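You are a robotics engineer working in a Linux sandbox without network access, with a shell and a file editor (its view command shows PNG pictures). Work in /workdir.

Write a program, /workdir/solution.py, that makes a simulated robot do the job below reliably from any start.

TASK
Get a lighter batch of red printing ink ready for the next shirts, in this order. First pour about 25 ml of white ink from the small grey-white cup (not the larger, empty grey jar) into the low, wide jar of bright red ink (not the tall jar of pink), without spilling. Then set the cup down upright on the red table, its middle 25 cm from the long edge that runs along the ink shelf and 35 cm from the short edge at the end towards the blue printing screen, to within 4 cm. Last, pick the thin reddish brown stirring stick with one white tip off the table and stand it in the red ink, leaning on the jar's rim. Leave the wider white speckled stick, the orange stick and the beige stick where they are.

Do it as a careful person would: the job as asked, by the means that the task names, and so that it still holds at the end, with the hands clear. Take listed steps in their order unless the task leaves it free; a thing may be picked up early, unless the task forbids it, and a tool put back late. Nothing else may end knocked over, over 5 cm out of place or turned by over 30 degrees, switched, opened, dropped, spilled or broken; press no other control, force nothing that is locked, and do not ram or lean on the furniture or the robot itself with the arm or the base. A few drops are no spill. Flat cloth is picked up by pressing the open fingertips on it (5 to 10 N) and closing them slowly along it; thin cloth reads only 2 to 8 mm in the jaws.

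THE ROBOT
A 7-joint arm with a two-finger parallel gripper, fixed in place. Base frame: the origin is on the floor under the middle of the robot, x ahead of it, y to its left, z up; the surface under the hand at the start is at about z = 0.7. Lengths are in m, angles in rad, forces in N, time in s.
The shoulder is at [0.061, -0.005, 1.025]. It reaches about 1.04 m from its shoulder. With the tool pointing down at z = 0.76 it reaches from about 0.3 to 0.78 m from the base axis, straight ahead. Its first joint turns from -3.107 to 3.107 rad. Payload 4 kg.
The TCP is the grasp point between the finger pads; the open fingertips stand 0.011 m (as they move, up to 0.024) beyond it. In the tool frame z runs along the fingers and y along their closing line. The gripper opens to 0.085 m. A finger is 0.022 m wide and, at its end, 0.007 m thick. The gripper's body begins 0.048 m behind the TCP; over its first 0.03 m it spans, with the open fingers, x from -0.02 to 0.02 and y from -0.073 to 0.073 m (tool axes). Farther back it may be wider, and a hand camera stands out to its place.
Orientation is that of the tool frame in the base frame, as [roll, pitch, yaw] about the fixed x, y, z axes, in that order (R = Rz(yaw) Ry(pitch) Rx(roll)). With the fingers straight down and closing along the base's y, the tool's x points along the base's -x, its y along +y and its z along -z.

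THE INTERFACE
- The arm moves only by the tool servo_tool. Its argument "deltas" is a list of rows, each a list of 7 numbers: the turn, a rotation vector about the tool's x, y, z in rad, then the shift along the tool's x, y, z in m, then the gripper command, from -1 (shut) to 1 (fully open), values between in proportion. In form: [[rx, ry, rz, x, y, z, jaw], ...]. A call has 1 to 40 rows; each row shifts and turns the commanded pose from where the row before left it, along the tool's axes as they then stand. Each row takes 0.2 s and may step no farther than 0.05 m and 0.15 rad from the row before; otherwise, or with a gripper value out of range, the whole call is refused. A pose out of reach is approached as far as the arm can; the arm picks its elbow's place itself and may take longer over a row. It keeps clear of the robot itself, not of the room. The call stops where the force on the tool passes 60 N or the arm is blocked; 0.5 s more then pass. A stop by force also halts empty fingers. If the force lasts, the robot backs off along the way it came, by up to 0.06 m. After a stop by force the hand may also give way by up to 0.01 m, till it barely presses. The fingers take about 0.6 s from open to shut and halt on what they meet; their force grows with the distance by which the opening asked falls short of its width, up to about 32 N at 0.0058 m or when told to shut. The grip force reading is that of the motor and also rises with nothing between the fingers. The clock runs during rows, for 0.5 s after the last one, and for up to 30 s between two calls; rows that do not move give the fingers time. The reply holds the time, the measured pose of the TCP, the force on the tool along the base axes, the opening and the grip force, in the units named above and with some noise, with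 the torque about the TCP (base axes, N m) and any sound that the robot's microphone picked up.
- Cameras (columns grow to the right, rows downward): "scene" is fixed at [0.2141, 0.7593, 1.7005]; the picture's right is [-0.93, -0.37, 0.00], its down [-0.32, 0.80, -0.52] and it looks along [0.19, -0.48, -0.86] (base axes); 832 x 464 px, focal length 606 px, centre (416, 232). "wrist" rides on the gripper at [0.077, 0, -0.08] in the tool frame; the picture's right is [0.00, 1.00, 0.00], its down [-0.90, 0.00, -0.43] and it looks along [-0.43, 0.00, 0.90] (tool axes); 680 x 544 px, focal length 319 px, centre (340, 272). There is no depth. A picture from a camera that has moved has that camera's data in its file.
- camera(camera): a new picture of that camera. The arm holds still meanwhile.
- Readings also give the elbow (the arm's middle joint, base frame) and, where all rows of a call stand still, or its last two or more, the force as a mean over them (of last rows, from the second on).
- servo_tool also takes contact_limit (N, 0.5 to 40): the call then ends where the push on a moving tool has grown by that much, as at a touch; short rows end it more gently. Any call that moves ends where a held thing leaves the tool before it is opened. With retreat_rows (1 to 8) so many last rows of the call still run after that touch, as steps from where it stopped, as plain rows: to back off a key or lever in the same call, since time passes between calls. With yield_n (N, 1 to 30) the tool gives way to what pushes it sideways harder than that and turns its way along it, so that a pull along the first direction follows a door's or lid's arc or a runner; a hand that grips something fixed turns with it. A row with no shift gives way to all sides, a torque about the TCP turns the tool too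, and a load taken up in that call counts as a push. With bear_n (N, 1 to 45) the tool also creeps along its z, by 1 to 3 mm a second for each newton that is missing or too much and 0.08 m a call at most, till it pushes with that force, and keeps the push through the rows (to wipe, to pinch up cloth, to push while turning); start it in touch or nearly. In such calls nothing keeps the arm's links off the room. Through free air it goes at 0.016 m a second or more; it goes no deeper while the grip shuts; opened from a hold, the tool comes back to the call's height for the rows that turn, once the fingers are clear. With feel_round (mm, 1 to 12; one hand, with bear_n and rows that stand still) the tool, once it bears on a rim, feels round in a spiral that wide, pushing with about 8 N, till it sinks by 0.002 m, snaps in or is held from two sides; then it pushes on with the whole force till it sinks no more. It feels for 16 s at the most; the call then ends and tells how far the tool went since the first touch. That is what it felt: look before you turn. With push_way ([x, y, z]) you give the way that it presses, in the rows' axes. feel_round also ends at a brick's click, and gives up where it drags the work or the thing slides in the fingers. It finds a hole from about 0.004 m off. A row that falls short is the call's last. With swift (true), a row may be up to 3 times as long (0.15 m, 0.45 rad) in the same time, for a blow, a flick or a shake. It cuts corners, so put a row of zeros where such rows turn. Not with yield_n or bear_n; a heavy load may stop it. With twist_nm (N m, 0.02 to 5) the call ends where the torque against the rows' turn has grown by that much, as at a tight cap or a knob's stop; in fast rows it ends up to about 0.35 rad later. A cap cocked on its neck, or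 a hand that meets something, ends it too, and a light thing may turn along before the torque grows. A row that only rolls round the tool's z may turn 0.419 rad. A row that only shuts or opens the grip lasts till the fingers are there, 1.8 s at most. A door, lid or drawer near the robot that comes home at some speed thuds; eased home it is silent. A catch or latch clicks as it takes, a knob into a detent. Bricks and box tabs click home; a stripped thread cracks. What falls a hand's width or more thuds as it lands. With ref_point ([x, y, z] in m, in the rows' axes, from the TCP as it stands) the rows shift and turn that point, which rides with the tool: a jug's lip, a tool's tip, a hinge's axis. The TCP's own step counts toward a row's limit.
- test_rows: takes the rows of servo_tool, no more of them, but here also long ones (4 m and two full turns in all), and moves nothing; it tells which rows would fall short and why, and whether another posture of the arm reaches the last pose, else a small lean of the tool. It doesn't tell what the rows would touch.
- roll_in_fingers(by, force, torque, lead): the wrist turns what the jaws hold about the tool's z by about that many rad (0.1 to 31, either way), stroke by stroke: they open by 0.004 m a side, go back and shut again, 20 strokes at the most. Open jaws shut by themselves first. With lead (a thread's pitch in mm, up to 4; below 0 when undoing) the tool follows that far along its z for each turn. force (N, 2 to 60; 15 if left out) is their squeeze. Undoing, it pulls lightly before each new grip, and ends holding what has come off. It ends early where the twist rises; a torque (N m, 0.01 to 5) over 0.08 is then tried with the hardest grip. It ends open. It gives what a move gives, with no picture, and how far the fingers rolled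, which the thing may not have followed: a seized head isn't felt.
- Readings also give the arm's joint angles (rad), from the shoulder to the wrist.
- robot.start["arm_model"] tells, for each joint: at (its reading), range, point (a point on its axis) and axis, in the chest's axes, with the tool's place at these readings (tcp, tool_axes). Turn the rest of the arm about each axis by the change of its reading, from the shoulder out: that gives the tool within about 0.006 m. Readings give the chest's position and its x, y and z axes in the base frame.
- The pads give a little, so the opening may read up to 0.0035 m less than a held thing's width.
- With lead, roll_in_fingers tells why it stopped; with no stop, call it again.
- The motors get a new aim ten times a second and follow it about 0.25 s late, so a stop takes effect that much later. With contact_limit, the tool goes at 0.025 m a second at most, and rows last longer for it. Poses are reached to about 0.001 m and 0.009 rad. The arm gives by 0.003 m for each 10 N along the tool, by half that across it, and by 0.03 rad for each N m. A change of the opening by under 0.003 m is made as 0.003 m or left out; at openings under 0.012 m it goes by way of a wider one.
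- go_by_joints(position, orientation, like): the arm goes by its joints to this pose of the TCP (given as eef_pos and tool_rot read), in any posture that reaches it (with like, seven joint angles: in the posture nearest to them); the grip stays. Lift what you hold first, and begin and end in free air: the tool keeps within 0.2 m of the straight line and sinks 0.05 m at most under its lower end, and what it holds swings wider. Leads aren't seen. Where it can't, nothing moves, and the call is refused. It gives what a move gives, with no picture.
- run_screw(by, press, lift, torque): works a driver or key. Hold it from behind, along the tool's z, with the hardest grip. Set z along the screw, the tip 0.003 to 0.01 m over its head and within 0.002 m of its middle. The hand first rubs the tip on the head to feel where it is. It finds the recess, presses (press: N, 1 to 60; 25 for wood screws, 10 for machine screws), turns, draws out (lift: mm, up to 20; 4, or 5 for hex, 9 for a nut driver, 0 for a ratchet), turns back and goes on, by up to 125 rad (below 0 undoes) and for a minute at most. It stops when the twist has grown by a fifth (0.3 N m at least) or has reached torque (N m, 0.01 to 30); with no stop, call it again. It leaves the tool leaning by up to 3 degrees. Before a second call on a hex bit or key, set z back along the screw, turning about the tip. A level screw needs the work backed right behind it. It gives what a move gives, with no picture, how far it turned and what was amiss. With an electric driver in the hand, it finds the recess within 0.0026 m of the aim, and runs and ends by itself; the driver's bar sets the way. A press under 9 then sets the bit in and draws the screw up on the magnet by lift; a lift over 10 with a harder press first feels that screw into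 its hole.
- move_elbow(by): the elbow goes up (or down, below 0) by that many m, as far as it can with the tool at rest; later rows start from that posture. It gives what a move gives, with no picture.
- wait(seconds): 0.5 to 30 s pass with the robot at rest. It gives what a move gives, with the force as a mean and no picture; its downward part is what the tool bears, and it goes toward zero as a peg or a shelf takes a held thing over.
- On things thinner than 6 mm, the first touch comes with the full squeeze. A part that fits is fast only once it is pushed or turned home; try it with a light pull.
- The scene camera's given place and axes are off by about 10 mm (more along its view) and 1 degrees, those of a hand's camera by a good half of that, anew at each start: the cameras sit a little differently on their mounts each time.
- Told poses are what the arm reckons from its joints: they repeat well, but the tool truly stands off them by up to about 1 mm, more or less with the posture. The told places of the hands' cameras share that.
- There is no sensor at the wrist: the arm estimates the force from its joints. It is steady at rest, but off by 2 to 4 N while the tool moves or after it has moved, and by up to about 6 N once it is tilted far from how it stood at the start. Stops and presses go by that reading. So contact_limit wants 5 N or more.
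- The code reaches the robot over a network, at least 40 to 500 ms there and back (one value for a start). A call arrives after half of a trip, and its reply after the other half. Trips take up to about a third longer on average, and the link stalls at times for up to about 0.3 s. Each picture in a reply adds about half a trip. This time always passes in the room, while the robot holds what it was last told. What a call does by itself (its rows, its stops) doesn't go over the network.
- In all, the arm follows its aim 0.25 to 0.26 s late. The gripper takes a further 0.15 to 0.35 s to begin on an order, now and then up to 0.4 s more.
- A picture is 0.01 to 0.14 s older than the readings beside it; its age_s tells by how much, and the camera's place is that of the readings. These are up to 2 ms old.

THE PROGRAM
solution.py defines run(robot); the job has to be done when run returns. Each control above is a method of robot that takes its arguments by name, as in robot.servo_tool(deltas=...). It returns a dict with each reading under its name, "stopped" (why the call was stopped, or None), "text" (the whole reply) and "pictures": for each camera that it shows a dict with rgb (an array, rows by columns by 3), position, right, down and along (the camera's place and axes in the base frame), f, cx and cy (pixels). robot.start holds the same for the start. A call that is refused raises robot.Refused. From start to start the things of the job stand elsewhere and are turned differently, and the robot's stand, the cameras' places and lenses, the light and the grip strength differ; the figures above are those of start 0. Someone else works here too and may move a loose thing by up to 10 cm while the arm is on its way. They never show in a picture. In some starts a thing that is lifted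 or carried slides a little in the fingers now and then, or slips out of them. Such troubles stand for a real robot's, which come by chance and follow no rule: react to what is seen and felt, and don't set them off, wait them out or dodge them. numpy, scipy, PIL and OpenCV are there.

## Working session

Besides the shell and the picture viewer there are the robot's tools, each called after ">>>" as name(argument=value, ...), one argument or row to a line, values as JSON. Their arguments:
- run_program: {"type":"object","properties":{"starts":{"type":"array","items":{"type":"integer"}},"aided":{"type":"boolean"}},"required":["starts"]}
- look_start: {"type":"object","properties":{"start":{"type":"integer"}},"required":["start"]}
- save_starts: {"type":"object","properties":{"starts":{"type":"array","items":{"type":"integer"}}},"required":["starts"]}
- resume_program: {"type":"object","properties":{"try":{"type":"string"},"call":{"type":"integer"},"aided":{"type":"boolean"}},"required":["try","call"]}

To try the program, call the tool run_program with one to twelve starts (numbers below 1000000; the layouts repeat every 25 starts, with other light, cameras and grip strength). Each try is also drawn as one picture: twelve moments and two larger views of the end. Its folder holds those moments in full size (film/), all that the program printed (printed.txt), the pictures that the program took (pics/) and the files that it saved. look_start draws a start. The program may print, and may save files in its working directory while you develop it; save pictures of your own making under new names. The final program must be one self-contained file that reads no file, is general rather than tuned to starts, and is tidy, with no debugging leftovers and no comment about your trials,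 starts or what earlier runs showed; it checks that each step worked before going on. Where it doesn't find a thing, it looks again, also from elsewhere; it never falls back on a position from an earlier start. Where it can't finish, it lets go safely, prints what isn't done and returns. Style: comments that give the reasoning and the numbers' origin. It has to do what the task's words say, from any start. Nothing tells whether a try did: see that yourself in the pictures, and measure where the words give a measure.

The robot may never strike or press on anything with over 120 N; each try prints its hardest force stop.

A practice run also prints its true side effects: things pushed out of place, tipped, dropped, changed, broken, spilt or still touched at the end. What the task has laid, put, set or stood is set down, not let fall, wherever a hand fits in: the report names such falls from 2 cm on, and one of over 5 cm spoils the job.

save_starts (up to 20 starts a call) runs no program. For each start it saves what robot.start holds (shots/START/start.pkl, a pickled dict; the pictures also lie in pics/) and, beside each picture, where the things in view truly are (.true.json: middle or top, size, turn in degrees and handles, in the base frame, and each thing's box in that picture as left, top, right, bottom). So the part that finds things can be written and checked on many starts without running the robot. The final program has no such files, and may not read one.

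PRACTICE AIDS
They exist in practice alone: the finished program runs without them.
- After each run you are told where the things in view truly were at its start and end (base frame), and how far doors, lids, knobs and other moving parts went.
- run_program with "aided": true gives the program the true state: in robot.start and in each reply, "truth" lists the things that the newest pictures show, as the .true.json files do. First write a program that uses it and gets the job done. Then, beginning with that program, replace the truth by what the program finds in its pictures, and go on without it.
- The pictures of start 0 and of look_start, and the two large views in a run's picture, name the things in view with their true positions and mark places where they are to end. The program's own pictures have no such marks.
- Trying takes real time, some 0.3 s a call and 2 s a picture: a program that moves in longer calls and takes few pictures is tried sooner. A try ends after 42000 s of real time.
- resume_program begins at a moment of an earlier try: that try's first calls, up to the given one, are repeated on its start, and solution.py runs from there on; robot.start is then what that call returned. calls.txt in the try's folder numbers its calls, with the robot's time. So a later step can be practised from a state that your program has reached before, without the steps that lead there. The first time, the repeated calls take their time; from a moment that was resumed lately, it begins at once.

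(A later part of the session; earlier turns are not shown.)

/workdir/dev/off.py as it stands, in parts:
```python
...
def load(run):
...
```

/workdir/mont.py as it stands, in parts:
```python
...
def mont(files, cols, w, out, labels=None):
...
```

```bash
cd /workdir && for s in 107 110 131; do echo "== $s"; cat runs/022_start$s/trace.txt | cut -c1-260; done
```

```text
== 107
[11.9] search: ('cup', True, [-3.2, 4.7, 0.0])
[11.9] search: ('red jar', True, [-4.0, 2.5, 0.0])
[16.3] see: ('red jar', 7.0, [3.0, 2.0, 0.0])
[20.2] see: ('red jar', 4.9, [3.6, -2.9, 0.0])
[24.3] see: ('red jar', 5.8, [5.0, 2.7, 0.0])
[29.7] see: ('red jar', 6.0, [0.8, 7.0, 0.0])
[35.0] see: ('cup', 6.4, [3.0, 2.8, 0.0])
[39.4] see: ('cup', 4.6, [4.4, -1.6, 0.0])
[43.6] see: ('cup', 5.9, [4.4, 4.4, 0.0])
[49.4] see: ('cup', 5.9, [-0.7, 7.3, 0.0])
[49.4] calibrate: ('mount', [-3.2, 3.8, -9.7], [0.01, 0.23, -0.06], [-0.8, 1.2, 0.5], [-0.8, 1.2, 1.0])
[49.4] find_spot: ('uv', [120.9, 139.0], 'half', [593.2, 307.6])
[69.0] see: ('cup', 0.1, [-0.9, 1.1, 0.5])
[69.0] choose: ('take the cup', [-11], 'az', 52, 'room', 21.8, 'stretch', 0.0)
[72.8] see: ('cup', 0.3, [-1.2, 1.2, 0.5])
[78.2] see: ('cup', 0.7, [-0.6, 0.9, 0.5])
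[83.4] check_cup: ('hold', [0.1, -0.8, -20.7], 'ml', 140.6, 'w', 0.0799, 40.8, ([-1.0, 1.1, 0.4], 0))
[86.5] check_cup: ('hold', [1.2, -1.2, -19.4], 'ml', 141.4, 'w', 0.0797, 38.4, ([-1.2, 1.5, 0.9], 1))
[86.5] choose: ('pour', [-6, -20], 'az', 36, 'room', 28.5, 'stretch', 1.0)
[88.8] check_cup: ('hold', [1.1, -0.8, -19.3], 'ml', 140.6, 'w', 0.0797, 37.8, ([-0.5, 1.2, -0.0], 0))
[88.8] see: ('red jar', 0.4, [-1.1, 1.1, 1.0])
   match 0.98[92.1] watch_tipped_cup: ('paste', 'tilt', 53.92, 'true', 54, [1.6, 0.1, -18.0], 0.0788)
   match 0.91[93.8] watch_tipped_cup: ('paste', 'tilt', 74.31, 'true', 75, [1.2, -0.4, -18.1], 0.0788)
   match 0.91[95.3] watch_tipped_cup: ('paste', 'tilt', 75.65, 'true', 76, [1.9, -0.6, -18.0], 0.0788)
   match 0.95[97.0] watch_tipped_cup: ('paste', 'tilt', 75.25, 'true', 76, [1.4, -0.2, -18.1], 0.0788)
   white 10[104.4] drain: (np.True_, 'aim', 75.63, 'fill', 140.6)
[107.7] choose: ('set the cup down', [[0.0, 0.0, 0.0], 13], 'az', 23, 'room', 24.6, 'stretch', 0.0)
[111.0] check_cup: ('hold', [1.0, -1.4, -18.9], 'ml', None, 'w', 0.0775, 39.3, ([-0.8, 0.7, 0.9], 0))
[113.4] check_cup: ('hold', [0.7, -0.5, -19.2], 'ml', None, 'w', 0.0775, 39.2, ([-1.1, 0.9, 0.4], 0))
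[116.5] stop in _run_code/attempt/set_cup_down/feel: stopped in row 11: the force on the tool changed by as much  [0.659, 0.2746, 0.7761]
[127.8] see: ('cup', 0.6, [-0.9, 1.6, 0.0])
[127.8] search_stick: ([-1.4, 1.1, -2.0], 45.3, -45.0)
[130.5] search_stick: ([-0.5, 0.2, -2.0], 45.1, -45.0)
[130.5] choose: ('take the stick', [], 'az', 0, 'room', 167.0, 'stretch', 0.0)
[141.0] stop in attempt/stand_stick/take_stick/feel: stopped in row 7: the force on the tool changed by as much a [0.5088, 0.0001, 0.7238]
[144.8] stop in attempt/stand_stick/take_stick/move: stopped in row 5: the held thing left the tool; the commande [0.5085, -0.0002, 0.7624]
[159.2] search_stick: ([-0.6, 0.0, -2.0], 45.5, -45.0)
[159.2] choose: ('take the stick', [], 'az', 0, 'room', 168.1, 'stretch', 0.0)
[169.8] stop in attempt/stand_stick/take_stick/feel: stopped in row 9: the force on the tool changed by as much a [0.507, -0.0012, 0.7238]
[175.3] choose: ('stand the stick in the jar', [-46, 0], 'az', 39, 'room', 27.1, 'stretch', 0.0)
[180.9] see: ('red jar', 1.0, [-0.1, 1.0, 1.0])
[189.6] stop in _run_code/attempt/stand_stick/feel: stopped in row 28: the held thing left the tool; the command [0.4785, 0.3937, 0.836]
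[203.7] search_stick: None
[211.2] search_stick: None
[217.2] search_stick: ([52.4, -329.0, -76.0], 45.5, -125.0)
[222.8] search_stick: None
[230.4] search_stick: None
[236.4] search_stick: ([52.4, -329.0, -76.0], 45.5, -125.0)
[242.4] search_stick: None
[250.2] search_stick: None
[256.1] search_stick: ([52.4, -329.0, -76.0], 45.5, -125.0)
[262.6] search_stick: None
[270.1] search_stick: None
[276.1] search_stick: ([52.4, -329.0, -76.0], 45.5, -125.0)
[282.9] search_stick: None
[290.5] search_stick: None
[296.5] search_stick: ([52.4, -329.0, -76.0], 45.5, -125.0)
[303.8] search_stick: None
[311.5] search_stick: None
== 110
[13.0] search: ('cup', True, [12.0, 2.7, 0.0])
[13.0] search: ('red jar', True, [9.4, 3.6, 0.0])
[17.9] see: ('red jar', 10.5, [1.9, -3.7, 0.0])
[22.4] see: ('red jar', 6.4, [-4.6, -3.7, 0.0])
[27.0] see: ('red jar', 6.2, [1.6, -4.6, 0.0])
[33.0] see: ('red jar', 6.0, [5.3, 0.1, 0.0])
[39.2] see: ('cup', 9.8, [4.0, -2.9, 0.0])
[43.7] see: ('cup', 6.0, [-1.7, -4.7, 0.0])
[48.3] see: ('cup', 6.0, [4.1, -3.4, 0.0])
[54.3] see: ('cup', 5.8, [6.0, 2.1, 0.0])
[54.3] calibrate: ('mount', [-4.2, -2.8, 3.8], [-0.31, -0.16, 0.46], [0.1, 0.9, 0.3], [-0.6, 1.1, 0.8])
[54.3] find_spot: ('uv', [117.7, 141.2], 'half', [590.7, 307.9])
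[75.2] see: ('cup', 0.1, [0.2, 0.9, 0.3])
[75.2] choose: ('take the cup', [61], 'az', 61, 'room', 41.5, 'stretch', 0.0)
[78.5] see: ('cup', 0.1, [0.3, 0.8, 0.3])
[84.2] see: ('cup', 0.4, [0.4, 1.3, 0.3])
[90.5] check_cup: ('hold', [0.0, -0.8, -20.6], 'ml', 141.3, 'w', 0.0802, 39.6, ([0.0, 1.1, 0.2], 0))
[98.4] stop in take_cup/check_cup/put_back/feel: stopped in row 3: the force on the tool changed by as much a [0.2877, 0.5215, 0.8012]
[116.9] see: ('cup', 0.4, [-0.2, 0.5, 0.0])
[116.9] choose: ('take the cup', [61], 'az', 61, 'room', 41.9, 'stretch', 0.0)
[120.2] see: ('cup', 0.2, [-0.2, 0.7, 0.0])
[126.1] see: ('cup', 0.6, [0.2, 1.2, 0.0])
[132.2] check_cup: ('hold', [0.2, -0.6, -21.1], 'ml', 141.4, 'w', 0.0802, 39.7, ([0.2, 1.7, 0.3], 0))
[136.0] check_cup: ('hold', [0.7, -1.0, -21.1], 'ml', 141.8, 'w', 0.0802, 40.0, ([0.5, 0.9, 0.9], 0))
[136.0] choose: ('pour', [0, -20], 'az', 42, 'room', 28.8, 'stretch', 0.0)
[143.9] check_cup: ('hold', [1.5, -1.3, -21.0], 'ml', 141.7, 'w', 0.0802, 39.5, ([-0.1, 0.8, 0.2], 0))
[143.9] see: ('red jar', 0.2, [-0.7, 1.2, 0.8])
   match 0.99[148.2] watch_tipped_cup: ('paste', 'tilt', 55.07, 'true', 55, [1.7, -1.2, -20.4], 0.0802)
   match 0.96[150.3] watch_tipped_cup: ('paste', 'tilt', 74.09, 'true', 74, [0.8, -0.5, -20.3], 0.0802)
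   match 0.94[152.3] watch_tipped_cup: ('paste', 'tilt', 75.84, 'true', 76, [1.3, -1.3, -19.9], 0.0802)
   match 0.97[154.5] watch_tipped_cup: ('paste', 'tilt', 75.08, 'true', 75, [1.5, -1.2, -20.3], 0.0802)
   white 9[161.1] drain: (np.True_, 'aim', 75.46, 'fill', 141.3)
[164.6] choose: ('set the cup down', [[0.0, 0.0, 0.0], 33], 'az', 23, 'room', 23.8, 'stretch', 0.0)
[169.1] check_cup: ('hold', [1.9, -1.5, -20.0], 'ml', None, 'w', 0.0802, 38.0, ([-0.4, 0.1, -0.1], 1))
[171.9] check_cup: ('hold', [1.6, -1.8, -20.3], 'ml', None, 'w', 0.0802, 38.3, ([-0.1, 1.2, 0.1], 0))
[175.7] stop in _run_code/attempt/set_cup_down/feel: stopped in row 11: the force on the tool changed by as much  [0.6593, 0.2785, 0.7735]
[190.1] see: ('cup', 1.0, [0.0, 0.1, 0.0])
[190.1] search_stick: ([1.2, 4.2, -2.0], 44.5, -45.0)
[193.8] search_stick: ([-0.1, 0.9, -2.0], 45.0, -45.0)
[193.8] choose: ('take the stick', [], 'az', 0, 'room', 161.6, 'stretch', 0.0)
[205.9] stop in attempt/stand_stick/take_stick/feel: stopped in row 8: the force on the tool changed by as much a [0.5093, 0.0007, 0.7238]
[212.2] choose: ('stand the stick in the jar', [-30, 0], 'az', 45, 'room', 27.0, 'stretch', 0.0)
[218.6] see: ('red jar', 0.1, [-0.8, 1.2, 0.8])
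[227.7] stop in _run_code/attempt/stand_stick/feel: stopped in row 27: the held thing left the tool; the command [0.4053, 0.4167, 0.8387]
[244.0] search_stick: None
[253.0] search_stick: None
[260.2] search_stick: ([116.9, -366.1, -76.0], 45.0, -120.0)
[266.0] search_stick: None
[275.2] search_stick: None
[282.4] search_stick: ([116.9, -366.1, -76.0], 45.0, -120.0)
[288.6] search_stick: None
[297.5] search_stick: None
[304.8] search_stick: ([116.9, -366.1, -76.0], 45.0, -120.0)
[311.4] search_stick: None
[320.4] search_stick: None
[327.6] search_stick: ([116.9, -366.1, -76.0], 45.0, -120.0)
[334.6] search_stick: None
[343.7] search_stick: None
[350.9] search_stick: ([116.9, -366.1, -76.0], 45.0, -120.0)
[358.4] search_stick: None
[367.6] search_stick: None
[374.8] search_stick: ([116.9, -366.1, -76.0], 45.0, -120.0)
[382.8] search_stick: None
[391.8] search_stick: None
== 131
[17.5] search: ('cup', True, [3.4, 4.5, 0.0])
[17.5] search: ('red jar', True, [2.5, 1.9, 0.0])
[23.0] see: ('red jar', 6.8, [-3.8, -0.7, 0.0])
[29.1] see: ('red jar', 2.0, [-3.0, 1.1, 0.0])
[35.9] see: ('red jar', 2.0, [-2.8, -0.9, 0.0])
[41.4] see: ('red jar', 1.9, [-1.1, -1.5, 0.0])
[48.3] see: ('cup', 8.9, [-3.5, -1.3, 0.0])
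[53.4] see: ('cup', 1.6, [-3.5, 0.3, 0.0])
[58.4] see: ('cup', 1.9, [-2.3, -1.2, 0.0])
[64.9] see: ('cup', 1.9, [-0.5, -1.0, 0.0])
[64.9] calibrate: ('mount', [-2.2, 1.1, -6.8], [0.63, 0.12, -0.04], [-1.5, 0.6, 0.9], [-1.3, 0.4, 0.4])
[64.9] find_spot: ('uv', [119.0, 142.0], 'half', [594.0, 309.5])
[87.8] see: ('cup', 0.3, [-1.6, 0.8, 0.9])
[87.8] choose: ('take the cup', [33], 'az', 11, 'room', 34.3, 'stretch', 0.0)
[91.6] see: ('cup', 1.1, [-1.9, -0.2, 0.9])
[97.7] see: ('cup', 0.2, [-1.8, -0.0, 0.9])
[104.7] check_cup: ('hold', [-0.0, -0.3, -19.7], 'ml', 123.4, 'w', 0.0783, 23.8, ([-1.8, 0.1, 0.0], 0))
[108.9] check_cup: ('hold', [0.0, -0.4, -19.1], 'ml', 123.2, 'w', 0.0783, 24.0, ([-1.8, 0.0, -0.4], 1))
[108.9] choose: ('pour', [-58, 0], 'az', -5, 'room', 45.0, 'stretch', 0.0)
[115.2] check_cup: ('hold', [-0.4, 1.5, -19.5], 'ml', 121.6, 'w', 0.0783, 23.8, ([-2.0, 1.0, 0.2], 0))
[115.2] see: ('red jar', 0.1, [-1.3, 0.3, 0.4])
   match 0.97[120.0] watch_tipped_cup: ('paste', 'tilt', 55.02, 'true', 55, [-0.5, 1.5, -18.8], 0.0783)
   match 0.97[122.7] watch_tipped_cup: ('paste', 'tilt', 78.8, 'true', 79, [-0.7, 1.1, -19.0], 0.0783)
   match 0.97[125.1] watch_tipped_cup: ('paste', 'tilt', 80.0, 'true', 80, [-0.2, 1.0, -19.0], 0.0783)
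   match 0.96[127.7] watch_tipped_cup: ('paste', 'tilt', 79.77, 'true', 79, [-2.1, 0.8, -19.1], 0.0772)
   white 8[133.6] drain: (np.True_, 'aim', 79.93, 'fill', 121.6)
[137.7] choose: ('set the cup down', [[-13.0, 0.0, 0.0], -20], 'az', -20, 'room', 32.6, 'stretch', 0.0)
[142.0] check_cup: ('hold', [-2.3, 0.2, -12.1], 'ml', None, 'w', 0.0772, 21.1, ([-1.9, 0.6, -0.0], 1))
[145.1] check_cup: ('hold', [-2.5, 0.5, -13.0], 'ml', None, 'w', 0.0772, 21.6, ([-1.5, 1.1, 0.1], 1))
[149.1] stop in _run_code/attempt/set_cup_down/feel: stopped in row 11: the force on the tool changed by as much  [0.597, -0.2177, 0.7814]
[162.8] see: ('cup', 0.7, [-1.3, 0.5, 0.0])
[162.8] search_stick: ([-0.7, 0.1, -2.0], 0.3, -90.0)
[167.7] search_stick: ([-1.7, 0.5, -2.0], 0.1, -90.0)
[167.7] choose: ('take the stick', [], 'az', -45, 'room', 159.0, 'stretch', 0.0)
[181.8] stop in attempt/stand_stick/take_stick/feel: stopped in row 8: the force on the tool changed by as much a [0.308, -0.31, 0.7237]
[186.9] stop in attempt/stand_stick/take_stick/move: stopped in row 7: the held thing left the tool; the commande [0.3084, -0.3097, 0.7816]
[203.2] search_stick: ([-1.8, -0.1, -2.0], 0.2, -90.0)
[203.2] choose: ('take the stick', [], 'az', -46, 'room', 161.5, 'stretch', 0.0)
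[217.2] stop in attempt/stand_stick/take_stick/feel: stopped in row 8: the force on the tool changed by as much a [0.3066, -0.3114, 0.7236]
[223.8] choose: ('stand the stick in the jar', [-8, 0], 'az', -8, 'room', 26.3, 'stretch', 0.0)
[229.0] see: ('red jar', 0.2, [-1.4, 0.5, 0.4])
[238.5] stop in _run_code/attempt/stand_stick/feel: stopped in row 24: the force on the tool changed by as much  [0.4376, -0.0583, 0.8584]
[255.2] see: ('red jar', 0.9, [-1.5, 0.5, 0.4])
```

View /workdir/runs/022_start131/film.png

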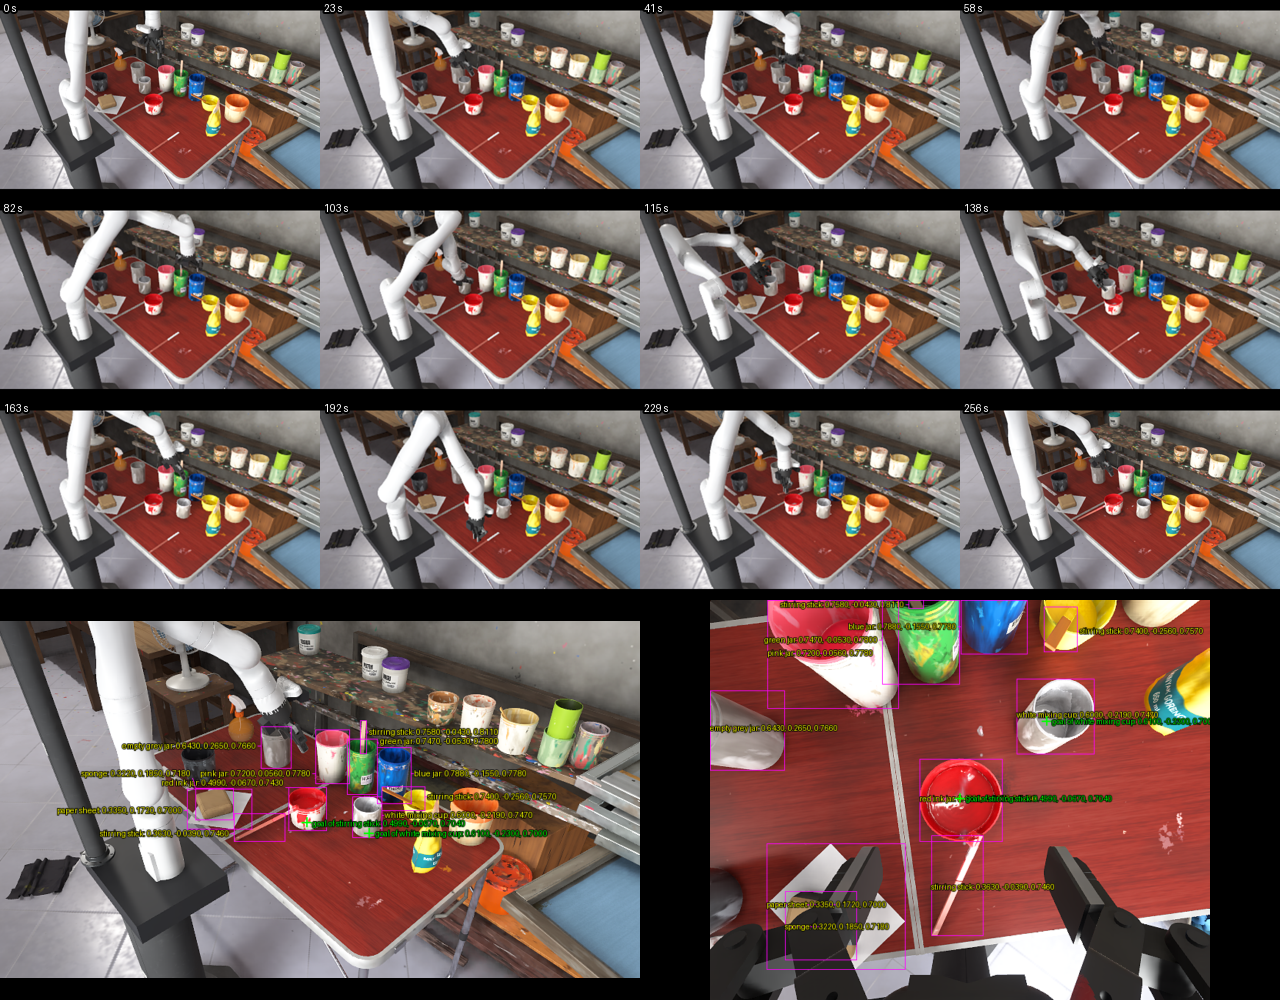

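```bash
cd /workdir && cat dev/off.py | head -40; cat > t60.py <<'EOF'
import pickle,sys,numpy as np
run=sys.argv[1]; t0=float(sys.argv[2]); t1=float(sys.argv[3]) if len(sys.argv)>3 else 1e9
log=pickle.load(open(f'runs/{run}/log.pkl','rb'))
for i,(tag,d) in enumerate(log):
    t=d.get('t',0)
    if t0<=t<=t1:
        st=[x for x in d.get('truth') or [] if x['name']=='stirring stick' and abs(x['size'][2]-0.215)<1e-3]
        print(i,t,tag[-45:],d.get('call',[''])[0],d.get('eef_pos'),np.round(np.degrees(d.get('tool_rot',[0]*3))).tolist(),'F',d.get('contact_force'),'w',d.get('gripper_width'),d.get('gripper_force'),(d.get('stopped') or '')[:40], [(s['centre'],s.get('tilt'),s['yaw']) for s in st], 'PIC' if d.get('pictures') else '')
EOF
python t60.py 022_start131 203 256
```

```text
import pickle,sys,time,glob,os
exec(''.join(open(f).read() for f in sorted(glob.glob('/workdir/src/*.py'))),globals())
def load(run):
    L=pickle.load(open(f'/workdir/runs/{run}/log.pkl','rb')); m=np.zeros(6); V=[]; S=[]; last=None
    for t,d in L:
        if 'eef_pos' in d: last=d
        for c,p in d.get('pictures',{}).items():
            v=View(p,m if c=='wrist' else np.zeros(6)); v.tag=t; v.read=last; v.truth=d.get('truth')
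            if c=='wrist':
                R=Rotation.from_euler('xyz',last['tool_rot']).as_matrix(); p0=np.array(last['eef_pos']); v.tool=Pose(p0,R)
                hide_hand(v,p0,R,last['gripper_width'])
                V.append(v)
            else: S.append(v)
    return V,S,m
def first_truth(V,S):
    T={}
    for v in S+V:
        for t in v.truth or []: T.setdefault((t['name'],tuple(t.get('size',(0,0,0)))),t)
    D={k[0]:t for k,t in T.items() if k[0]!='stirring stick' or k[1][2]==0.215}
    tb=D['folding table']; y=rad(tb['yaw']); O=np.array(tb['top']); A=np.array([heading(y),heading(y+np.pi/2),UP])
    return T,D,O,A
def calib(V,D,m):
    sight={ves:[r for r in [find_rim(v,ves,at_height(D[n]['centre'],0.7+ves.height),0.03) for v in V[1:10]] if r] for ves,n in ((CUP,'white mixing cup'),(JAR,'red ink jar'))}
    m[:],c,ms=solve_mount(sight); return c
def cached(r):
    out=[]
    for d in pickle.load(open(f'/workdir/v/c_{r}.pkl','rb')):
        v=View(dict(rgb=d['rgb'],position=d['place'],right=d['axes'][:,0],down=d['axes'][:,1],along=d['axes'][:,2],f=d['f'],cx=d['mid'][0]+.5,cy=d['mid'][1]+.5),d['mount'])
        v.tool=Pose(*d['tool']); v.tag=d['tag']; v.true=d['true']; v.i=d['i']; v.t=d['t']; v.w=d['w']; hide_hand(v,*v.tool,d['w']); out.append(v)
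    return out
85 203.2 locate_stick/look_at/look_from/jump go_by_joints [0.3798, -0.2885, 0.9944] [-180.0, -25.0, -37.0] F [-2.0, -1.3, -2.2] w 0.0851 0.1  [([0.36, -0.311, 0.702], 90, -90.0)] 
87 206.5 attempt/stand_stick/take_stick/grip servo_tool [0.3797, -0.2885, 0.9945] [-180.0, -25.0, -37.0] F [-2.0, -1.4, -2.1] w 0.0297 0.0  [([0.36, -0.311, 0.702], 90, -90.0)] 
88 207.9 stand_stick/take_stick/grip/wait wait [0.3797, -0.2885, 0.9945] [-180.0, -25.0, -37.0] F [-2.0, -1.3, -2.1] w 0.0297 0.0  [([0.36, -0.311, 0.702], 90, -90.0)] 
89 211.3 stand_stick/take_stick/travel/move servo_tool [0.3059, -0.3121, 0.8505] [180.0, -0.0, 0.0] F [0.3, -0.2, 0.6] w 0.0299 0.0  [([0.36, -0.311, 0.702], 90, -90.0)] 
90 213.9 attempt/stand_stick/take_stick/move servo_tool [0.3057, -0.3108, 0.7392] [180.0, 0.0, 0.0] F [0.1, -0.5, 1.1] w 0.0299 0.1  [([0.36, -0.311, 0.702], 90, -90.0)] 
92 217.2 attempt/stand_stick/take_stick/feel servo_tool [0.3066, -0.3114, 0.7236] [180.0, 0.0, 0.0] F [0.5, -0.7, 0.8] w 0.0299 0.0 stopped in row 8: the force on the tool  [([0.36, -0.311, 0.702], 90, -90.0)] 
93 218.8 stand_stick/take_stick/close_on/grip servo_tool [0.3065, -0.3115, 0.7245] [180.0, 0.0, 0.0] F [0.5, -0.8, 2.1] w 0.0108 24.2  [([0.36, -0.312, 0.702], 90, -90.0)] 
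94 220.3 take_stick/close_on/grip/wait wait [0.3064, -0.3112, 0.7245] [180.0, 0.0, 0.0] F [0.5, -0.3, 2.6] w 0.0108 24.1  [([0.36, -0.311, 0.702], 90, -90.0)] 
95 223.8 attempt/stand_stick/take_stick/move servo_tool [0.3057, -0.3115, 0.8498] [180.0, -0.0, 0.0] F [-0.6, 0.2, -1.7] w 0.0108 23.8  [([0.359, -0.312, 0.828], 90, -90.0)] 
96 229.0 attempt/stand_stick/travel/move servo_tool [0.4472, -0.0602, 0.8807] [-180.0, -0.0, -8.0] F [-1.5, 0.0, -0.4] w 0.0108 23.5  [([0.501, -0.068, 0.851], 83, -98.0)] 
98 232.7 _run_code/attempt/stand_stick/move servo_tool [0.4386, -0.0587, 0.9641] [180.0, 50.0, -8.0] F [0.9, 2.5, 1.4] w 0.0108 24.1  [([0.45, -0.061, 0.904], 33, -98.0)] 
99 238.5 _run_code/attempt/stand_stick/feel servo_tool [0.4376, -0.0583, 0.8584] [180.0, 52.0, -8.0] F [0.2, 3.0, 2.4] w 0.0 19.0 stopped in row 24: the force on the tool [([0.413, -0.048, 0.804], 125, -87.0)] 
100 240.1 attempt/stand_stick/let_go/grip servo_tool [0.4384, -0.0583, 0.8581] [180.0, 52.0, -8.0] F [0.1, 3.0, 2.8] w 0.02 0.1  [([0.363, -0.038, 0.746], 113, -111.0)] 
101 241.6 stand_stick/let_go/grip/wait wait [0.4384, -0.0583, 0.8581] [180.0, 52.0, -8.0] F [0.1, 3.0, 2.9] w 0.02 0.0  [([0.363, -0.039, 0.746], 113, -111.0)] 
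102 243.9 _run_code/attempt/stand_stick/let_go servo_tool [0.4767, -0.0635, 0.8891] [180.0, 52.0, -8.0] F [0.3, 2.7, 0.0] w 0.02 0.0  [([0.363, -0.039, 0.746], 113, -111.0)] 
103 245.1 attempt/stand_stick/let_go/rise servo_tool [0.4769, -0.0637, 0.8934] [-179.0, 51.0, -7.0] F [0.9, 2.6, 0.3] w 0.02 0.0  [([0.363, -0.039, 0.746], 113, -111.0)] 
104 247.1 attempt/stand_stick/let_go/grip servo_tool [0.4775, -0.0642, 0.8934] [-179.0, 51.0, -7.0] F [0.9, 2.9, 0.5] w 0.0851 0.0  [([0.363, -0.039, 0.746], 113, -111.0)] 
105 248.6 stand_stick/let_go/grip/wait wait [0.4775, -0.0642, 0.8934] [-179.0, 51.0, -7.0] F [0.9, 2.9, 0.5] w 0.0851 0.0  [([0.363, -0.039, 0.746], 113, -111.0)] 
106 249.8 locate/look_at/look_from/rise servo_tool [0.4774, -0.0642, 0.8979] [-180.0, 51.0, -8.0] F [0.9, 2.9, 1.1] w 0.0851 0.0  [([0.363, -0.039, 0.746], 113, -111.0)] 
107 255.2 locate/look_at/look_from/jump go_by_joints [0.462, -0.0618, 0.9947] [180.0, -25.0, -8.0] F [-1.8, -1.6, -1.3] w 0.0851 0.0  [([0.363, -0.039, 0.746], 113, -111.0)] 
```

```bash
cd /workdir && python t60.py 022_start107 130 204 | cut -c1-260; echo; python t60.py 022_start110 200 232| cut -c1-260; for s in 127 130 134; do echo == $s; grep -n "stop in\|choose: ('stand" runs/022_start$s/trace.txt | cut -c1-200; done
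```

```text
67 130.5 locate_stick/look_at/look_from/jump go_by_joints [0.5428, 0.0677, 0.9951] [180.0, -26.0, 7.0] F [0.2, -0.9, 0.2] w 0.0853 0.0  [([0.546, 0.037, 0.702], 90, -45.0)] 
69 132.5 attempt/stand_stick/take_stick/grip servo_tool [0.543, 0.0679, 0.9947] [180.0, -25.0, 7.0] F [0.1, -1.2, -0.1] w 0.0297 0.1  [([0.546, 0.037, 0.702], 90, -45.0)] 
70 133.6 stand_stick/take_stick/grip/wait wait [0.543, 0.0679, 0.9947] [180.0, -25.0, 7.0] F [0.3, -1.1, -0.1] w 0.0297 0.1  [([0.546, 0.037, 0.702], 90, -45.0)] 
71 136.6 stand_stick/take_stick/travel/move servo_tool [0.5087, 0.0004, 0.8497] [-180.0, 0.0, 45.0] F [-1.0, -0.5, 1.1] w 0.0297 0.1  [([0.546, 0.037, 0.702], 90, -45.0)] 
72 138.8 attempt/stand_stick/take_stick/move servo_tool [0.5088, -0.0002, 0.7399] [-180.0, 0.0, 45.0] F [-1.0, -0.4, -1.6] w 0.0297 0.1  [([0.546, 0.037, 0.702], 90, -45.0)] 
74 141.0 attempt/stand_stick/take_stick/feel servo_tool [0.5088, 0.0001, 0.7238] [-180.0, -0.0, 45.0] F [0.4, -1.8, 1.4] w 0.0297 0.1 stopped in row 7: the force on the tool  [([0.546, 0.037, 0.702], 90, -45.0)] 
75 142.4 stand_stick/take_stick/close_on/grip servo_tool [0.5087, 0.0002, 0.7244] [-180.0, -0.0, 45.0] F [1.0, -1.1, 2.3] w 0.0111 40.6  [([0.546, 0.037, 0.702], 90, -45.0)] 
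76 143.5 take_stick/close_on/grip/wait wait [0.5086, 0.0002, 0.7244] [-180.0, -0.0, 45.0] F [1.5, -0.9, 2.8] w 0.0108 40.1  [([0.546, 0.037, 0.702], 90, -45.0)] 
77 144.8 attempt/stand_stick/take_stick/move servo_tool [0.5085, -0.0002, 0.7624] [-180.0, -0.0, 45.0] F [-0.4, -0.4, -1.7] w 0.0 32.8 stopped in row 5: the held thing left th [([0.544, 0.037, 0.702], 90, -45.0)] 
78 146.4 _run_code/attempt/recover/wait wait [0.5085, -0.0002, 0.7624] [-180.0, -0.0, 45.0] F [-0.7, -0.6, -1.7] w 0.0 33.0  [([0.544, 0.037, 0.702], 90, -45.0)] 
79 147.8 attempt/recover/let_go/grip servo_tool [0.5085, -0.0002, 0.7624] [-180.0, -0.0, 45.0] F [-0.7, -0.4, -1.7] w 0.02 0.0  [([0.544, 0.037, 0.702], 90, -45.0)] 
80 148.9 recover/let_go/grip/wait wait [0.5085, -0.0002, 0.7624] [-180.0, -0.0, 45.0] F [-0.6, -0.6, -1.8] w 0.02 0.0  [([0.544, 0.037, 0.702], 90, -45.0)] 
81 150.9 _run_code/attempt/recover/let_go servo_tool [0.5081, -0.0002, 0.8124] [-180.0, -0.0, 45.0] F [-0.9, -1.5, -1.7] w 0.02 0.1  [([0.544, 0.037, 0.702], 90, -45.0)] 
82 153.5 attempt/recover/let_go/rise servo_tool [0.5087, -0.0002, 0.9902] [-180.0, -0.0, 45.0] F [-0.9, -2.2, -2.8] w 0.02 0.0  [([0.544, 0.037, 0.702], 90, -45.0)] 
83 155.1 attempt/recover/let_go/grip servo_tool [0.5087, -0.0002, 0.99] [-180.0, -0.0, 45.0] F [-0.8, -2.2, -2.9] w 0.0853 0.1  [([0.544, 0.037, 0.702], 90, -45.0)] 
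84 156.2 recover/let_go/grip/wait wait [0.5087, -0.0002, 0.99] [-180.0, -0.0, 45.0] F [-0.9, -2.2, -2.7] w 0.0853 0.1  [([0.544, 0.037, 0.702], 90, -45.0)] 
85 159.2 locate_stick/look_at/look_from/jump go_by_joints [0.5444, 0.0667, 0.9948] [180.0, -25.0, 7.0] F [0.0, -2.3, 0.0] w 0.0853 0.1  [([0.544, 0.037, 0.702], 90, -45.0)] 
87 161.0 attempt/stand_stick/take_stick/grip servo_tool [0.5442, 0.0662, 0.9948] [180.0, -25.0, 7.0] F [0.2, -1.9, 0.0] w 0.0297 0.1  [([0.544, 0.037, 0.702], 90, -45.0)] 
88 162.1 stand_stick/take_stick/grip/wait wait [0.5441, 0.0662, 0.9948] [180.0, -25.0, 7.0] F [0.2, -1.9, -0.2] w 0.0297 0.2  [([0.544, 0.037, 0.702], 90, -45.0)] 
89 165.2 stand_stick/take_stick/travel/move servo_tool [0.507, 0.0005, 0.8495] [-180.0, 0.0, 45.0] F [0.3, -1.3, 0.3] w 0.0297 0.0  [([0.544, 0.037, 0.702], 90, -45.0)] 
90 167.3 attempt/stand_stick/take_stick/move servo_tool [0.5072, -0.0008, 0.7402] [180.0, -0.0, 45.0] F [0.1, -2.1, -0.4] w 0.0297 0.1  [([0.544, 0.037, 0.702], 90, -45.0)] 
92 169.8 attempt/stand_stick/take_stick/feel servo_tool [0.507, -0.0012, 0.7238] [180.0, -0.0, 46.0] F [-1.2, -1.2, 1.1] w 0.0297 0.0 stopped in row 9: the force on the tool  [([0.544, 0.037, 0.702], 90, -45.0)] 
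93 171.0 stand_stick/take_stick/close_on/grip servo_tool [0.5069, -0.0009, 0.7245] [180.0, -0.0, 46.0] F [-1.2, -1.8, 2.5] w 0.0108 40.8  [([0.544, 0.037, 0.702], 90, -44.0)] 
94 172.1 take_stick/close_on/grip/wait wait [0.5068, -0.0008, 0.7245] [180.0, -0.0, 46.0] F [-1.3, -2.1, 2.6] w 0.0108 40.8  [([0.544, 0.037, 0.702], 90, -44.0)] 
95 175.3 attempt/stand_stick/take_stick/move servo_tool [0.5069, -0.0005, 0.8499] [-180.0, 0.0, 45.0] F [-0.5, -1.5, -1.5] w 0.0108 41.1  [([0.544, 0.037, 0.827], 90, -45.0)] 
96 180.9 attempt/stand_stick/travel/move servo_tool [0.4871, 0.3838, 0.8799] [180.0, -0.0, -46.0] F [-1.3, -2.0, -1.0] w 0.0108 40.7  [([0.524, 0.345, 0.851], 84, -136.0)] 
98 183.7 _run_code/attempt/stand_stick/move servo_tool [0.4822, 0.3896, 0.9672] [180.0, 52.0, -46.0] F [-1.9, -1.7, -0.4] w 0.0108 41.0  [([0.489, 0.382, 0.908], 33, -136.0)] 
99 189.6 _run_code/attempt/stand_stick/feel servo_tool [0.4785, 0.3937, 0.836] [-180.0, 43.0, -46.0] F [-1.7, -0.9, 0.9] w 0.0 33.3 stopped in row 28: the held thing left t [([0.489, 0.37, 0.78], 49, -129.0)] 
100 191.2 _run_code/attempt/recover/wait wait [0.4788, 0.3935, 0.8363] [-180.0, 43.0, -46.0] F [-1.8, -0.9, 0.3] w 0.0 33.3  [([0.492, 0.366, 0.776], 49, -128.0)] 
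101 192.4 attempt/recover/let_go/grip servo_tool [0.4788, 0.3935, 0.8364] [-180.0, 43.0, -46.0] F [-1.5, -0.8, 0.3] w 0.02 0.0  [([0.491, 0.366, 0.776], 49, -125.0)] 
102 193.5 recover/let_go/grip/wait wait [0.4788, 0.3935, 0.8363] [-180.0, 43.0, -46.0] F [-1.6, -0.8, 0.3] w 0.02 0.0  [([0.491, 0.366, 0.776], 49, -125.0)] 
103 195.5 _run_code/attempt/recover/let_go servo_tool [0.5021, 0.3693, 0.8724] [-180.0, 43.0, -46.0] F [-1.9, -1.1, 0.3] w 0.02 0.0  [([0.491, 0.366, 0.776], 49, -125.0)] 
104 197.3 attempt/recover/let_go/rise servo_tool [0.5022, 0.3691, 0.9901] [-180.0, 43.0, -46.0] F [-1.5, -1.9, 0.4] w 0.02 0.0  [([0.491, 0.366, 0.776], 49, -125.0)] 
105 198.9 attempt/recover/let_go/grip servo_tool [0.5021, 0.3695, 0.9902] [-180.0, 43.0, -46.0] F [-2.1, -1.5, 0.7] w 0.0853 0.0  [([0.491, 0.366, 0.776], 49, -125.0)] 
106 200.1 recover/let_go/grip/wait wait [0.5021, 0.3695, 0.9902] [-180.0, 43.0, -46.0] F [-2.1, -1.5, 0.8] w 0.0853 0.1  [([0.491, 0.366, 0.776], 49, -125.0)] 
107 203.7 locate_stick/look_at/look_from/jump go_by_joints [0.5419, 0.0666, 0.9947] [180.0, -25.0, 7.0] F [0.5, 0.0, 0.3] w 0.0853 0.1  [([0.491, 0.366, 0.776], 49, -125.0)] 

96 200.6 stand_stick/take_stick/travel/move servo_tool [0.5097, 0.0002, 0.8498] [180.0, 0.0, 45.0] F [0.5, 1.6, 0.1] w 0.03 0.0  [([0.546, 0.037, 0.702], 90, -45.0)] 
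97 203.0 attempt/stand_stick/take_stick/move servo_tool [0.5083, 0.0017, 0.7406] [180.0, 0.0, 45.0] F [-1.9, 0.8, -0.6] w 0.03 0.1  [([0.546, 0.037, 0.702], 90, -45.0)] 
99 205.9 attempt/stand_stick/take_stick/feel servo_tool [0.5093, 0.0007, 0.7238] [-180.0, -0.0, 45.0] F [-0.2, 0.9, 0.3] w 0.03 0.1 stopped in row 8: the force on the tool  [([0.546, 0.037, 0.702], 90, -45.0)] 
100 207.3 stand_stick/take_stick/close_on/grip servo_tool [0.5095, 0.0005, 0.7246] [-180.0, -0.0, 45.0] F [0.1, 0.5, -0.2] w 0.0106 39.2  [([0.546, 0.038, 0.702], 90, -45.0)] 
101 208.8 take_stick/close_on/grip/wait wait [0.5093, 0.0006, 0.7245] [-180.0, -0.0, 45.0] F [0.7, 1.1, -0.4] w 0.0106 39.4  [([0.546, 0.038, 0.702], 90, -45.0)] 
102 212.2 attempt/stand_stick/take_stick/move servo_tool [0.5081, 0.0012, 0.85] [180.0, 0.0, 45.0] F [1.0, 0.9, -1.8] w 0.0106 39.1  [([0.545, 0.038, 0.827], 90, -45.0)] 
103 218.6 attempt/stand_stick/travel/move servo_tool [0.4182, 0.4101, 0.8813] [-180.0, -0.0, -31.0] F [1.1, -0.2, -0.2] w 0.0106 40.4  [([0.463, 0.384, 0.856], 87, -121.0)] 
105 221.8 _run_code/attempt/stand_stick/move servo_tool [0.4093, 0.4145, 0.9664] [180.0, 52.0, -31.0] F [0.1, -3.1, 0.8] w 0.0106 39.6  [([0.419, 0.409, 0.909], 34, -120.0)] 
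106 227.7 _run_code/attempt/stand_stick/feel servo_tool [0.4053, 0.4167, 0.8387] [-180.0, 45.0, -30.0] F [1.9, -3.9, 2.1] w 0.0 32.4 stopped in row 27: the held thing left t [([0.424, 0.41, 0.783], 54, -123.0)] 
107 229.5 _run_code/attempt/recover/wait wait [0.4056, 0.4168, 0.8389] [-180.0, 45.0, -30.0] F [1.6, -3.7, 1.9] w 0.0 32.1  [([0.429, 0.404, 0.776], 49, -120.0)] 
108 231.1 attempt/recover/let_go/grip servo_tool [0.4056, 0.4168, 0.8389] [-180.0, 45.0, -30.0] F [1.8, -3.6, 2.0] w 0.0201 0.0  [([0.429, 0.404, 0.776], 49, -120.0)] 
== 127
31:[114.9] stop in _run_code/attempt/set_cup_down/feel: stopped in row 10: the force on the tool changed by as much  [0.7639, 0.3107, 0.7758]
36:[140.4] stop in attempt/stand_stick/take_stick/feel: stopped in row 9: the force on the tool changed by as much a [0.6162, 0.0359, 0.7231]
37:[144.0] stop in attempt/stand_stick/take_stick/move: stopped in row 5: the held thing left the tool; the commande [0.6161, 0.0358, 0.7668]
40:[168.0] stop in attempt/stand_stick/take_stick/feel: stopped in row 9: the force on the tool changed by as much a [0.6143, 0.034, 0.7232]
41:[173.6] choose: ('stand the stick in the jar', [-47, 20], 'az', 38, 'room', 22.0, 'stretch', 0.0)
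== 130
18:[95.5] stop in attempt/pour/take_cup/move: stopped in row 12: the held thing left the tool; the command [0.2695, 0.3284, 0.8853]
36:[167.3] stop in _run_code/attempt/set_cup_down/feel: stopped in row 9: the force on the tool changed by as much a [0.5863, 0.3413, 0.7767]
41:[199.4] stop in attempt/stand_stick/take_stick/feel: stopped in row 8: the force on the tool changed by as much a [0.4409, 0.0717, 0.7237]
42:[205.5] choose: ('stand the stick in the jar', [-27, 0], 'az', 49, 'room', 27.5, 'stretch', 0.0)
== 134
30:[123.3] stop in _run_code/attempt/set_cup_down/feel: stopped in row 10: the force on the tool changed by as much  [0.5478, 0.3735, 0.7735]
38:[176.8] stop in attempt/stand_stick/take_stick/feel: stopped in row 9: the force on the tool changed by as much a [0.4299, 0.1552, 0.7232]
39:[182.8] stop in attempt/stand_stick/take_stick/move: stopped in row 13: the held thing left the tool; the command [0.4296, 0.1555, 0.8491]
42:[207.5] stop in attempt/stand_stick/take_stick/feel: stopped in row 8: the force on the tool changed by as much a [0.4274, 0.1533, 0.7235]
43:[213.3] choose: ('stand the stick in the jar', [-33, 0], 'az', 53, 'room', 25.7, 'stretch', 0.0)
```

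```bash
cd /workdir && cat > t61.py <<'EOF'
import pickle,sys,glob,numpy as np
from scipy.spatial.transform import Rotation
# stick relative to the tool at each call while it is held
for f in sorted(glob.glob('runs/02[12]_start*/log.pkl')):
    log=pickle.load(open(f,'rb')); out=[]
    for i,(tag,d) in enumerate(log):
        if 'stick' not in tag or 'eef_pos' not in d: continue
        if not (0.008<d['gripper_width']<0.013 or 'left the tool' in (d.get('stopped') or '')): continue
        st=[x for x in d.get('truth') or [] if x['name']=='stirring stick' and abs(x['size'][2]-0.215)<1e-3]
        if not st: continue
        R=Rotation.from_euler('xyz',d['tool_rot']).as_matrix(); p=np.array(d['eef_pos'])
        c=(np.array(st[0]['centre'])-p)@R
        lean=np.degrees(np.arcsin(-R[2,0]))
        out.append(f"{tag.split('/')[-1]}{'!' if d.get('stopped') else ''}({c[0]*1e3:.0f},{c[1]*1e3:.0f},{c[2]*1e3:.0f}|{90-st[0]['tilt']-lean:.0f})")
    print(f.split('/')[1],d['gripper_force'],' '.join(out))
EOF
python t61.py
```

```text
Traceback (most recent call last):
  File "/workdir/t61.py", line 15, in <module>
    print(f.split('/')[1],d['gripper_force'],' '.join(out))
                          ~^^^^^^^^^^^^^^^^^
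KeyError: 'gripper_force'
```

```bash
cd /workdir && sed -i "s/,d\['gripper_force'\],/,/" t61.py && python t61.py
```

```text
021_start100 grip(52,-1,22|0) wait(52,-0,23|0) move(53,-1,22|0) move(53,0,22|-0) move(52,1,22|0) feel(53,-0,22|0)
021_start101 grip(52,-1,23|0) wait(53,-0,22|-0) move(52,-0,22|-0) move(53,0,23|0) move(53,-0,22|0) feel(53,0,22|0)
021_start102 grip(55,-0,22|-0) wait(55,-0,22|-0) move!(52,1,87|0) grip(54,-0,22|-0) wait(54,-0,22|-0) move!(54,-2,72|-0) grip(54,0,23|-0) wait(54,0,23|-0) move(54,-0,23|0) move(53,0,25|2) move(53,-0,25|1) feel(53,0,25|1)
021_start104 grip(54,0,22|0) wait(54,0,22|0) move!(51,2,124|0) grip(54,1,22|0) wait(54,-0,22|-0) move(53,0,22|0) move(53,-0,22|0) move(53,0,22|0) feel(53,-1,22|-0)
021_start105 grip(53,1,22|-0) wait(54,1,22|-0) move(53,0,23|0) move(54,0,22|-0) move(53,-0,22|0) feel(53,0,22|0)
021_start106 grip(52,-1,23|0) wait(51,-0,23|0) move(52,-1,23|0) move(52,0,23|-0) move(53,0,23|-0) move(52,0,22|0) move(52,0,23|-0) feel(53,0,23|1)
021_start107 
021_start108 grip(54,0,22|-0) wait(53,-1,22|-0) move(53,-0,22|0) move(54,0,22|0) move(53,0,23|0) feel(53,0,23|0)
021_start109 grip(53,-0,22|-0) wait(53,-1,22|-0) move(53,1,22|0) move(53,-0,23|0) move(53,-1,23|0) feel(53,0,22|-0)
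021_start110 
021_start111 grip(54,-0,22|0) wait(54,-1,22|0) move(54,-0,22|0) move(53,0,22|-0) move(53,-0,22|0) feel(53,-0,23|-0)
021_start53 grip(54,1,22|0) wait(53,0,22|0) move(53,1,23|0) move(53,-0,22|-0) move(52,-0,22|-0) feel(53,0,21|0)
022_start107 grip(52,0,23|0) wait(52,0,23|0) move!(51,-1,61|0) grip(53,0,23|0) wait(53,0,23|0) move(53,0,23|-0) move(53,0,29|6) move(53,0,29|5) feel!(56,9,24|-2)
022_start110 grip(52,-1,23|0) wait(52,-1,23|0) move(52,0,23|-0) move(52,-0,25|3) move(52,-0,27|4) feel!(53,-4,26|-9)
022_start111 grip(53,-0,22|-0) wait(54,-1,22|-0) move(53,-0,22|0) move(53,-0,22|0) move(52,-0,22|0) feel(53,-0,22|-1)
022_start125 grip(54,-0,22|-0) wait(54,-0,22|0) move(54,0,23|-0) move(53,-0,22|0) move(54,0,23|0) feel(54,-0,21|-1)
022_start126 grip(55,0,22|-0) wait(55,0,22|-0) move(55,-0,22|0) move(54,-0,22|0) move(55,0,22|0) feel(54,-0,22|-1)
022_start127 grip(51,1,22|0) wait(51,1,22|0) move!(50,-2,65|0) grip(52,0,22|0) wait(52,0,22|0) move(52,-0,22|0) move(52,1,22|-0) move(52,1,22|0) feel(51,0,21|-0)
022_start128 grip(52,-1,23|0) wait(52,-1,23|0) move(52,-1,23|0) move(52,0,23|-0) move(52,0,22|-0) feel(52,-1,23|0)
022_start129 grip(52,-1,22|0) wait(52,0,22|0) move(53,0,23|0) move(53,0,22|0) move(53,-0,22|0) feel(53,-0,22|-0)
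022_start130 grip(50,-0,23|0) wait(51,-1,23|0) move(50,-1,23|0) move(50,0,23|0) move(50,0,23|1) feel(50,1,24|0)
022_start131 grip(54,0,23|0) wait(54,0,23|0) move!(51,2,80|0) grip(53,1,23|0) wait(54,0,22|0) move(53,1,22|0) move(54,1,30|7) move(54,0,29|7)
022_start133 grip(53,-0,22|-0) wait(53,1,22|-0) move(53,-0,22|-1) move(53,0,21|-0) move(54,0,22|-0) feel(53,0,22|-1)
022_start134 grip(52,1,22|0) wait(52,1,22|0) move!(48,-0,147|0) grip(50,0,22|-0) wait(51,-0,22|-0) move(51,0,22|0) move(51,1,25|2) move(51,0,27|4) feel(51,0,24|1)
```

```bash
cd /workdir && ls runs/022_start131/pics | tail -30 | tr '\n' ' '; ls runs/022_start131/film; cat mont.py; python t60.py 022_start131 115 142 | cut -c1-200
```

```text
060_wrist.json 060_wrist.png 062_wrist.json 062_wrist.png 065_wrist.json 065_wrist.png 067_wrist.json 067_wrist.png 069_wrist.json 069_wrist.png 073_wrist.json 073_wrist.png 078_wrist.json 078_wrist.png 081_wrist.json 081_wrist.png 092_wrist.json 092_wrist.png 094_wrist.json 094_wrist.png 101_wrist.json 101_wrist.png 117_wrist.json 117_wrist.png 123_wrist.json 123_wrist.png 132_wrist.json 132_wrist.png 145_wrist.json 145_wrist.png 00_0s.png
01_23s.png
02_41s.png
03_58s.png
04_82s.png
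05_103s.png
06_115s.png
07_138s.png
08_163s.png
09_192s.png
10_229s.png
11_256s.png
import sys, cv2, numpy as np, json
def mont(files, cols, w, out, labels=None):
    ims=[]
    for i,f in enumerate(files):
        im=cv2.imread(f) if isinstance(f,str) else f
        s=w/im.shape[1]
        im=cv2.resize(im,None,fx=s,fy=s,interpolation=cv2.INTER_AREA if s<1 else cv2.INTER_CUBIC)
        cv2.putText(im,str(labels[i]) if labels is not None else str(i),(5,22),0,0.7,(0,255,255),2)
        ims.append(im)
    h=max(i.shape[0] for i in ims)
    ims=[np.pad(i,((0,h-i.shape[0]),(0,w-i.shape[1]),(0,0))) for i in ims]
    while len(ims)%cols: ims.append(np.zeros_like(ims[0]))
    cv2.imwrite(out,np.vstack([np.hstack(ims[i:i+cols]) for i in range(0,len(ims),cols)]))
39 115.2 pour/reach_jar/travel/move servo_tool [0.4211, 0.0521, 0.8847] [180.0, -40.0, -58.0] F [-3.3, -0.6, -3.9] w 0.0783 23.8  [([0.362, -0.31, 0.702], 90, -90.0)] 
42 120.0 attempt/pour/tip/move servo_tool [0.4819, -0.0411, 0.8724] [-180.0, 15.0, -57.0] F [0.2, -0.1, -1.0] w 0.0783 23.4  [([0.362, -0.31, 0.702], 90, -90.0)] 
44 122.7 pour/drain/tip/move servo_tool [0.4887, -0.0522, 0.8536] [180.0, 39.0, -57.0] F [1.3, 2.4, -1.0] w 0.0783 23.7  [([0.362, -0.31, 0.702], 90, -90.0)] 
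46 125.1 pour/drain/tip/move servo_tool [0.4889, -0.0519, 0.8528] [180.0, 40.0, -57.0] F [1.5, 0.7, -1.0] w 0.0783 24.6  [([0.362, -0.31, 0.702], 90, -90.0)] 
48 127.7 pour/drain/tip/move servo_tool [0.4896, -0.0527, 0.8524] [-180.0, 39.0, -58.0] F [0.3, 1.3, -1.4] w 0.0772 21.3  [([0.362, -0.31, 0.702], 90, -90.0)] 
50 130.5 pour/drain/tip/move servo_tool [0.4884, -0.0525, 0.8544] [180.0, 40.0, -57.0] F [0.8, 1.6, 0.6] w 0.0772 21.4  [([0.362, -0.31, 0.702], 90, -90.0)] 
51 133.6 attempt/pour/drain/wait wait [0.4883, -0.0525, 0.8549] [180.0, 39.0, -57.0] F [1.1, 1.6, 1.0] w 0.0772 21.4  [([0.362, -0.31, 0.702], 90, -90.0)] 
53 137.7 attempt/pour/tip/move servo_tool [0.4795, -0.0375, 0.8789] [180.0, -40.0, -58.0] F [-3.5, -0.5, -3.8] w 0.0772 21.4  [([0.362, -0.31, 0.702], 90, -90.0)] 
54 142.0 attempt/set_cup_down/travel/move servo_tool [0.5979, -0.2175, 0.8849] [-180.0, -41.0, -20.0] F [-4.1, -1.1, -4.4] w 0.0772 21.1  [([0.362, -0.31, 0.702], 90, -90.0)] 
```

```bash
cd /workdir && python - <<'EOF'
import glob,cv2
from mont import mont
fs=sorted(glob.glob('runs/022_start131/pics/*wrist.png'))[-14:]
mont(fs,4,480,'v/m.png',[f[-13:-10] for f in fs])
EOF
```

```text
(no output)
```

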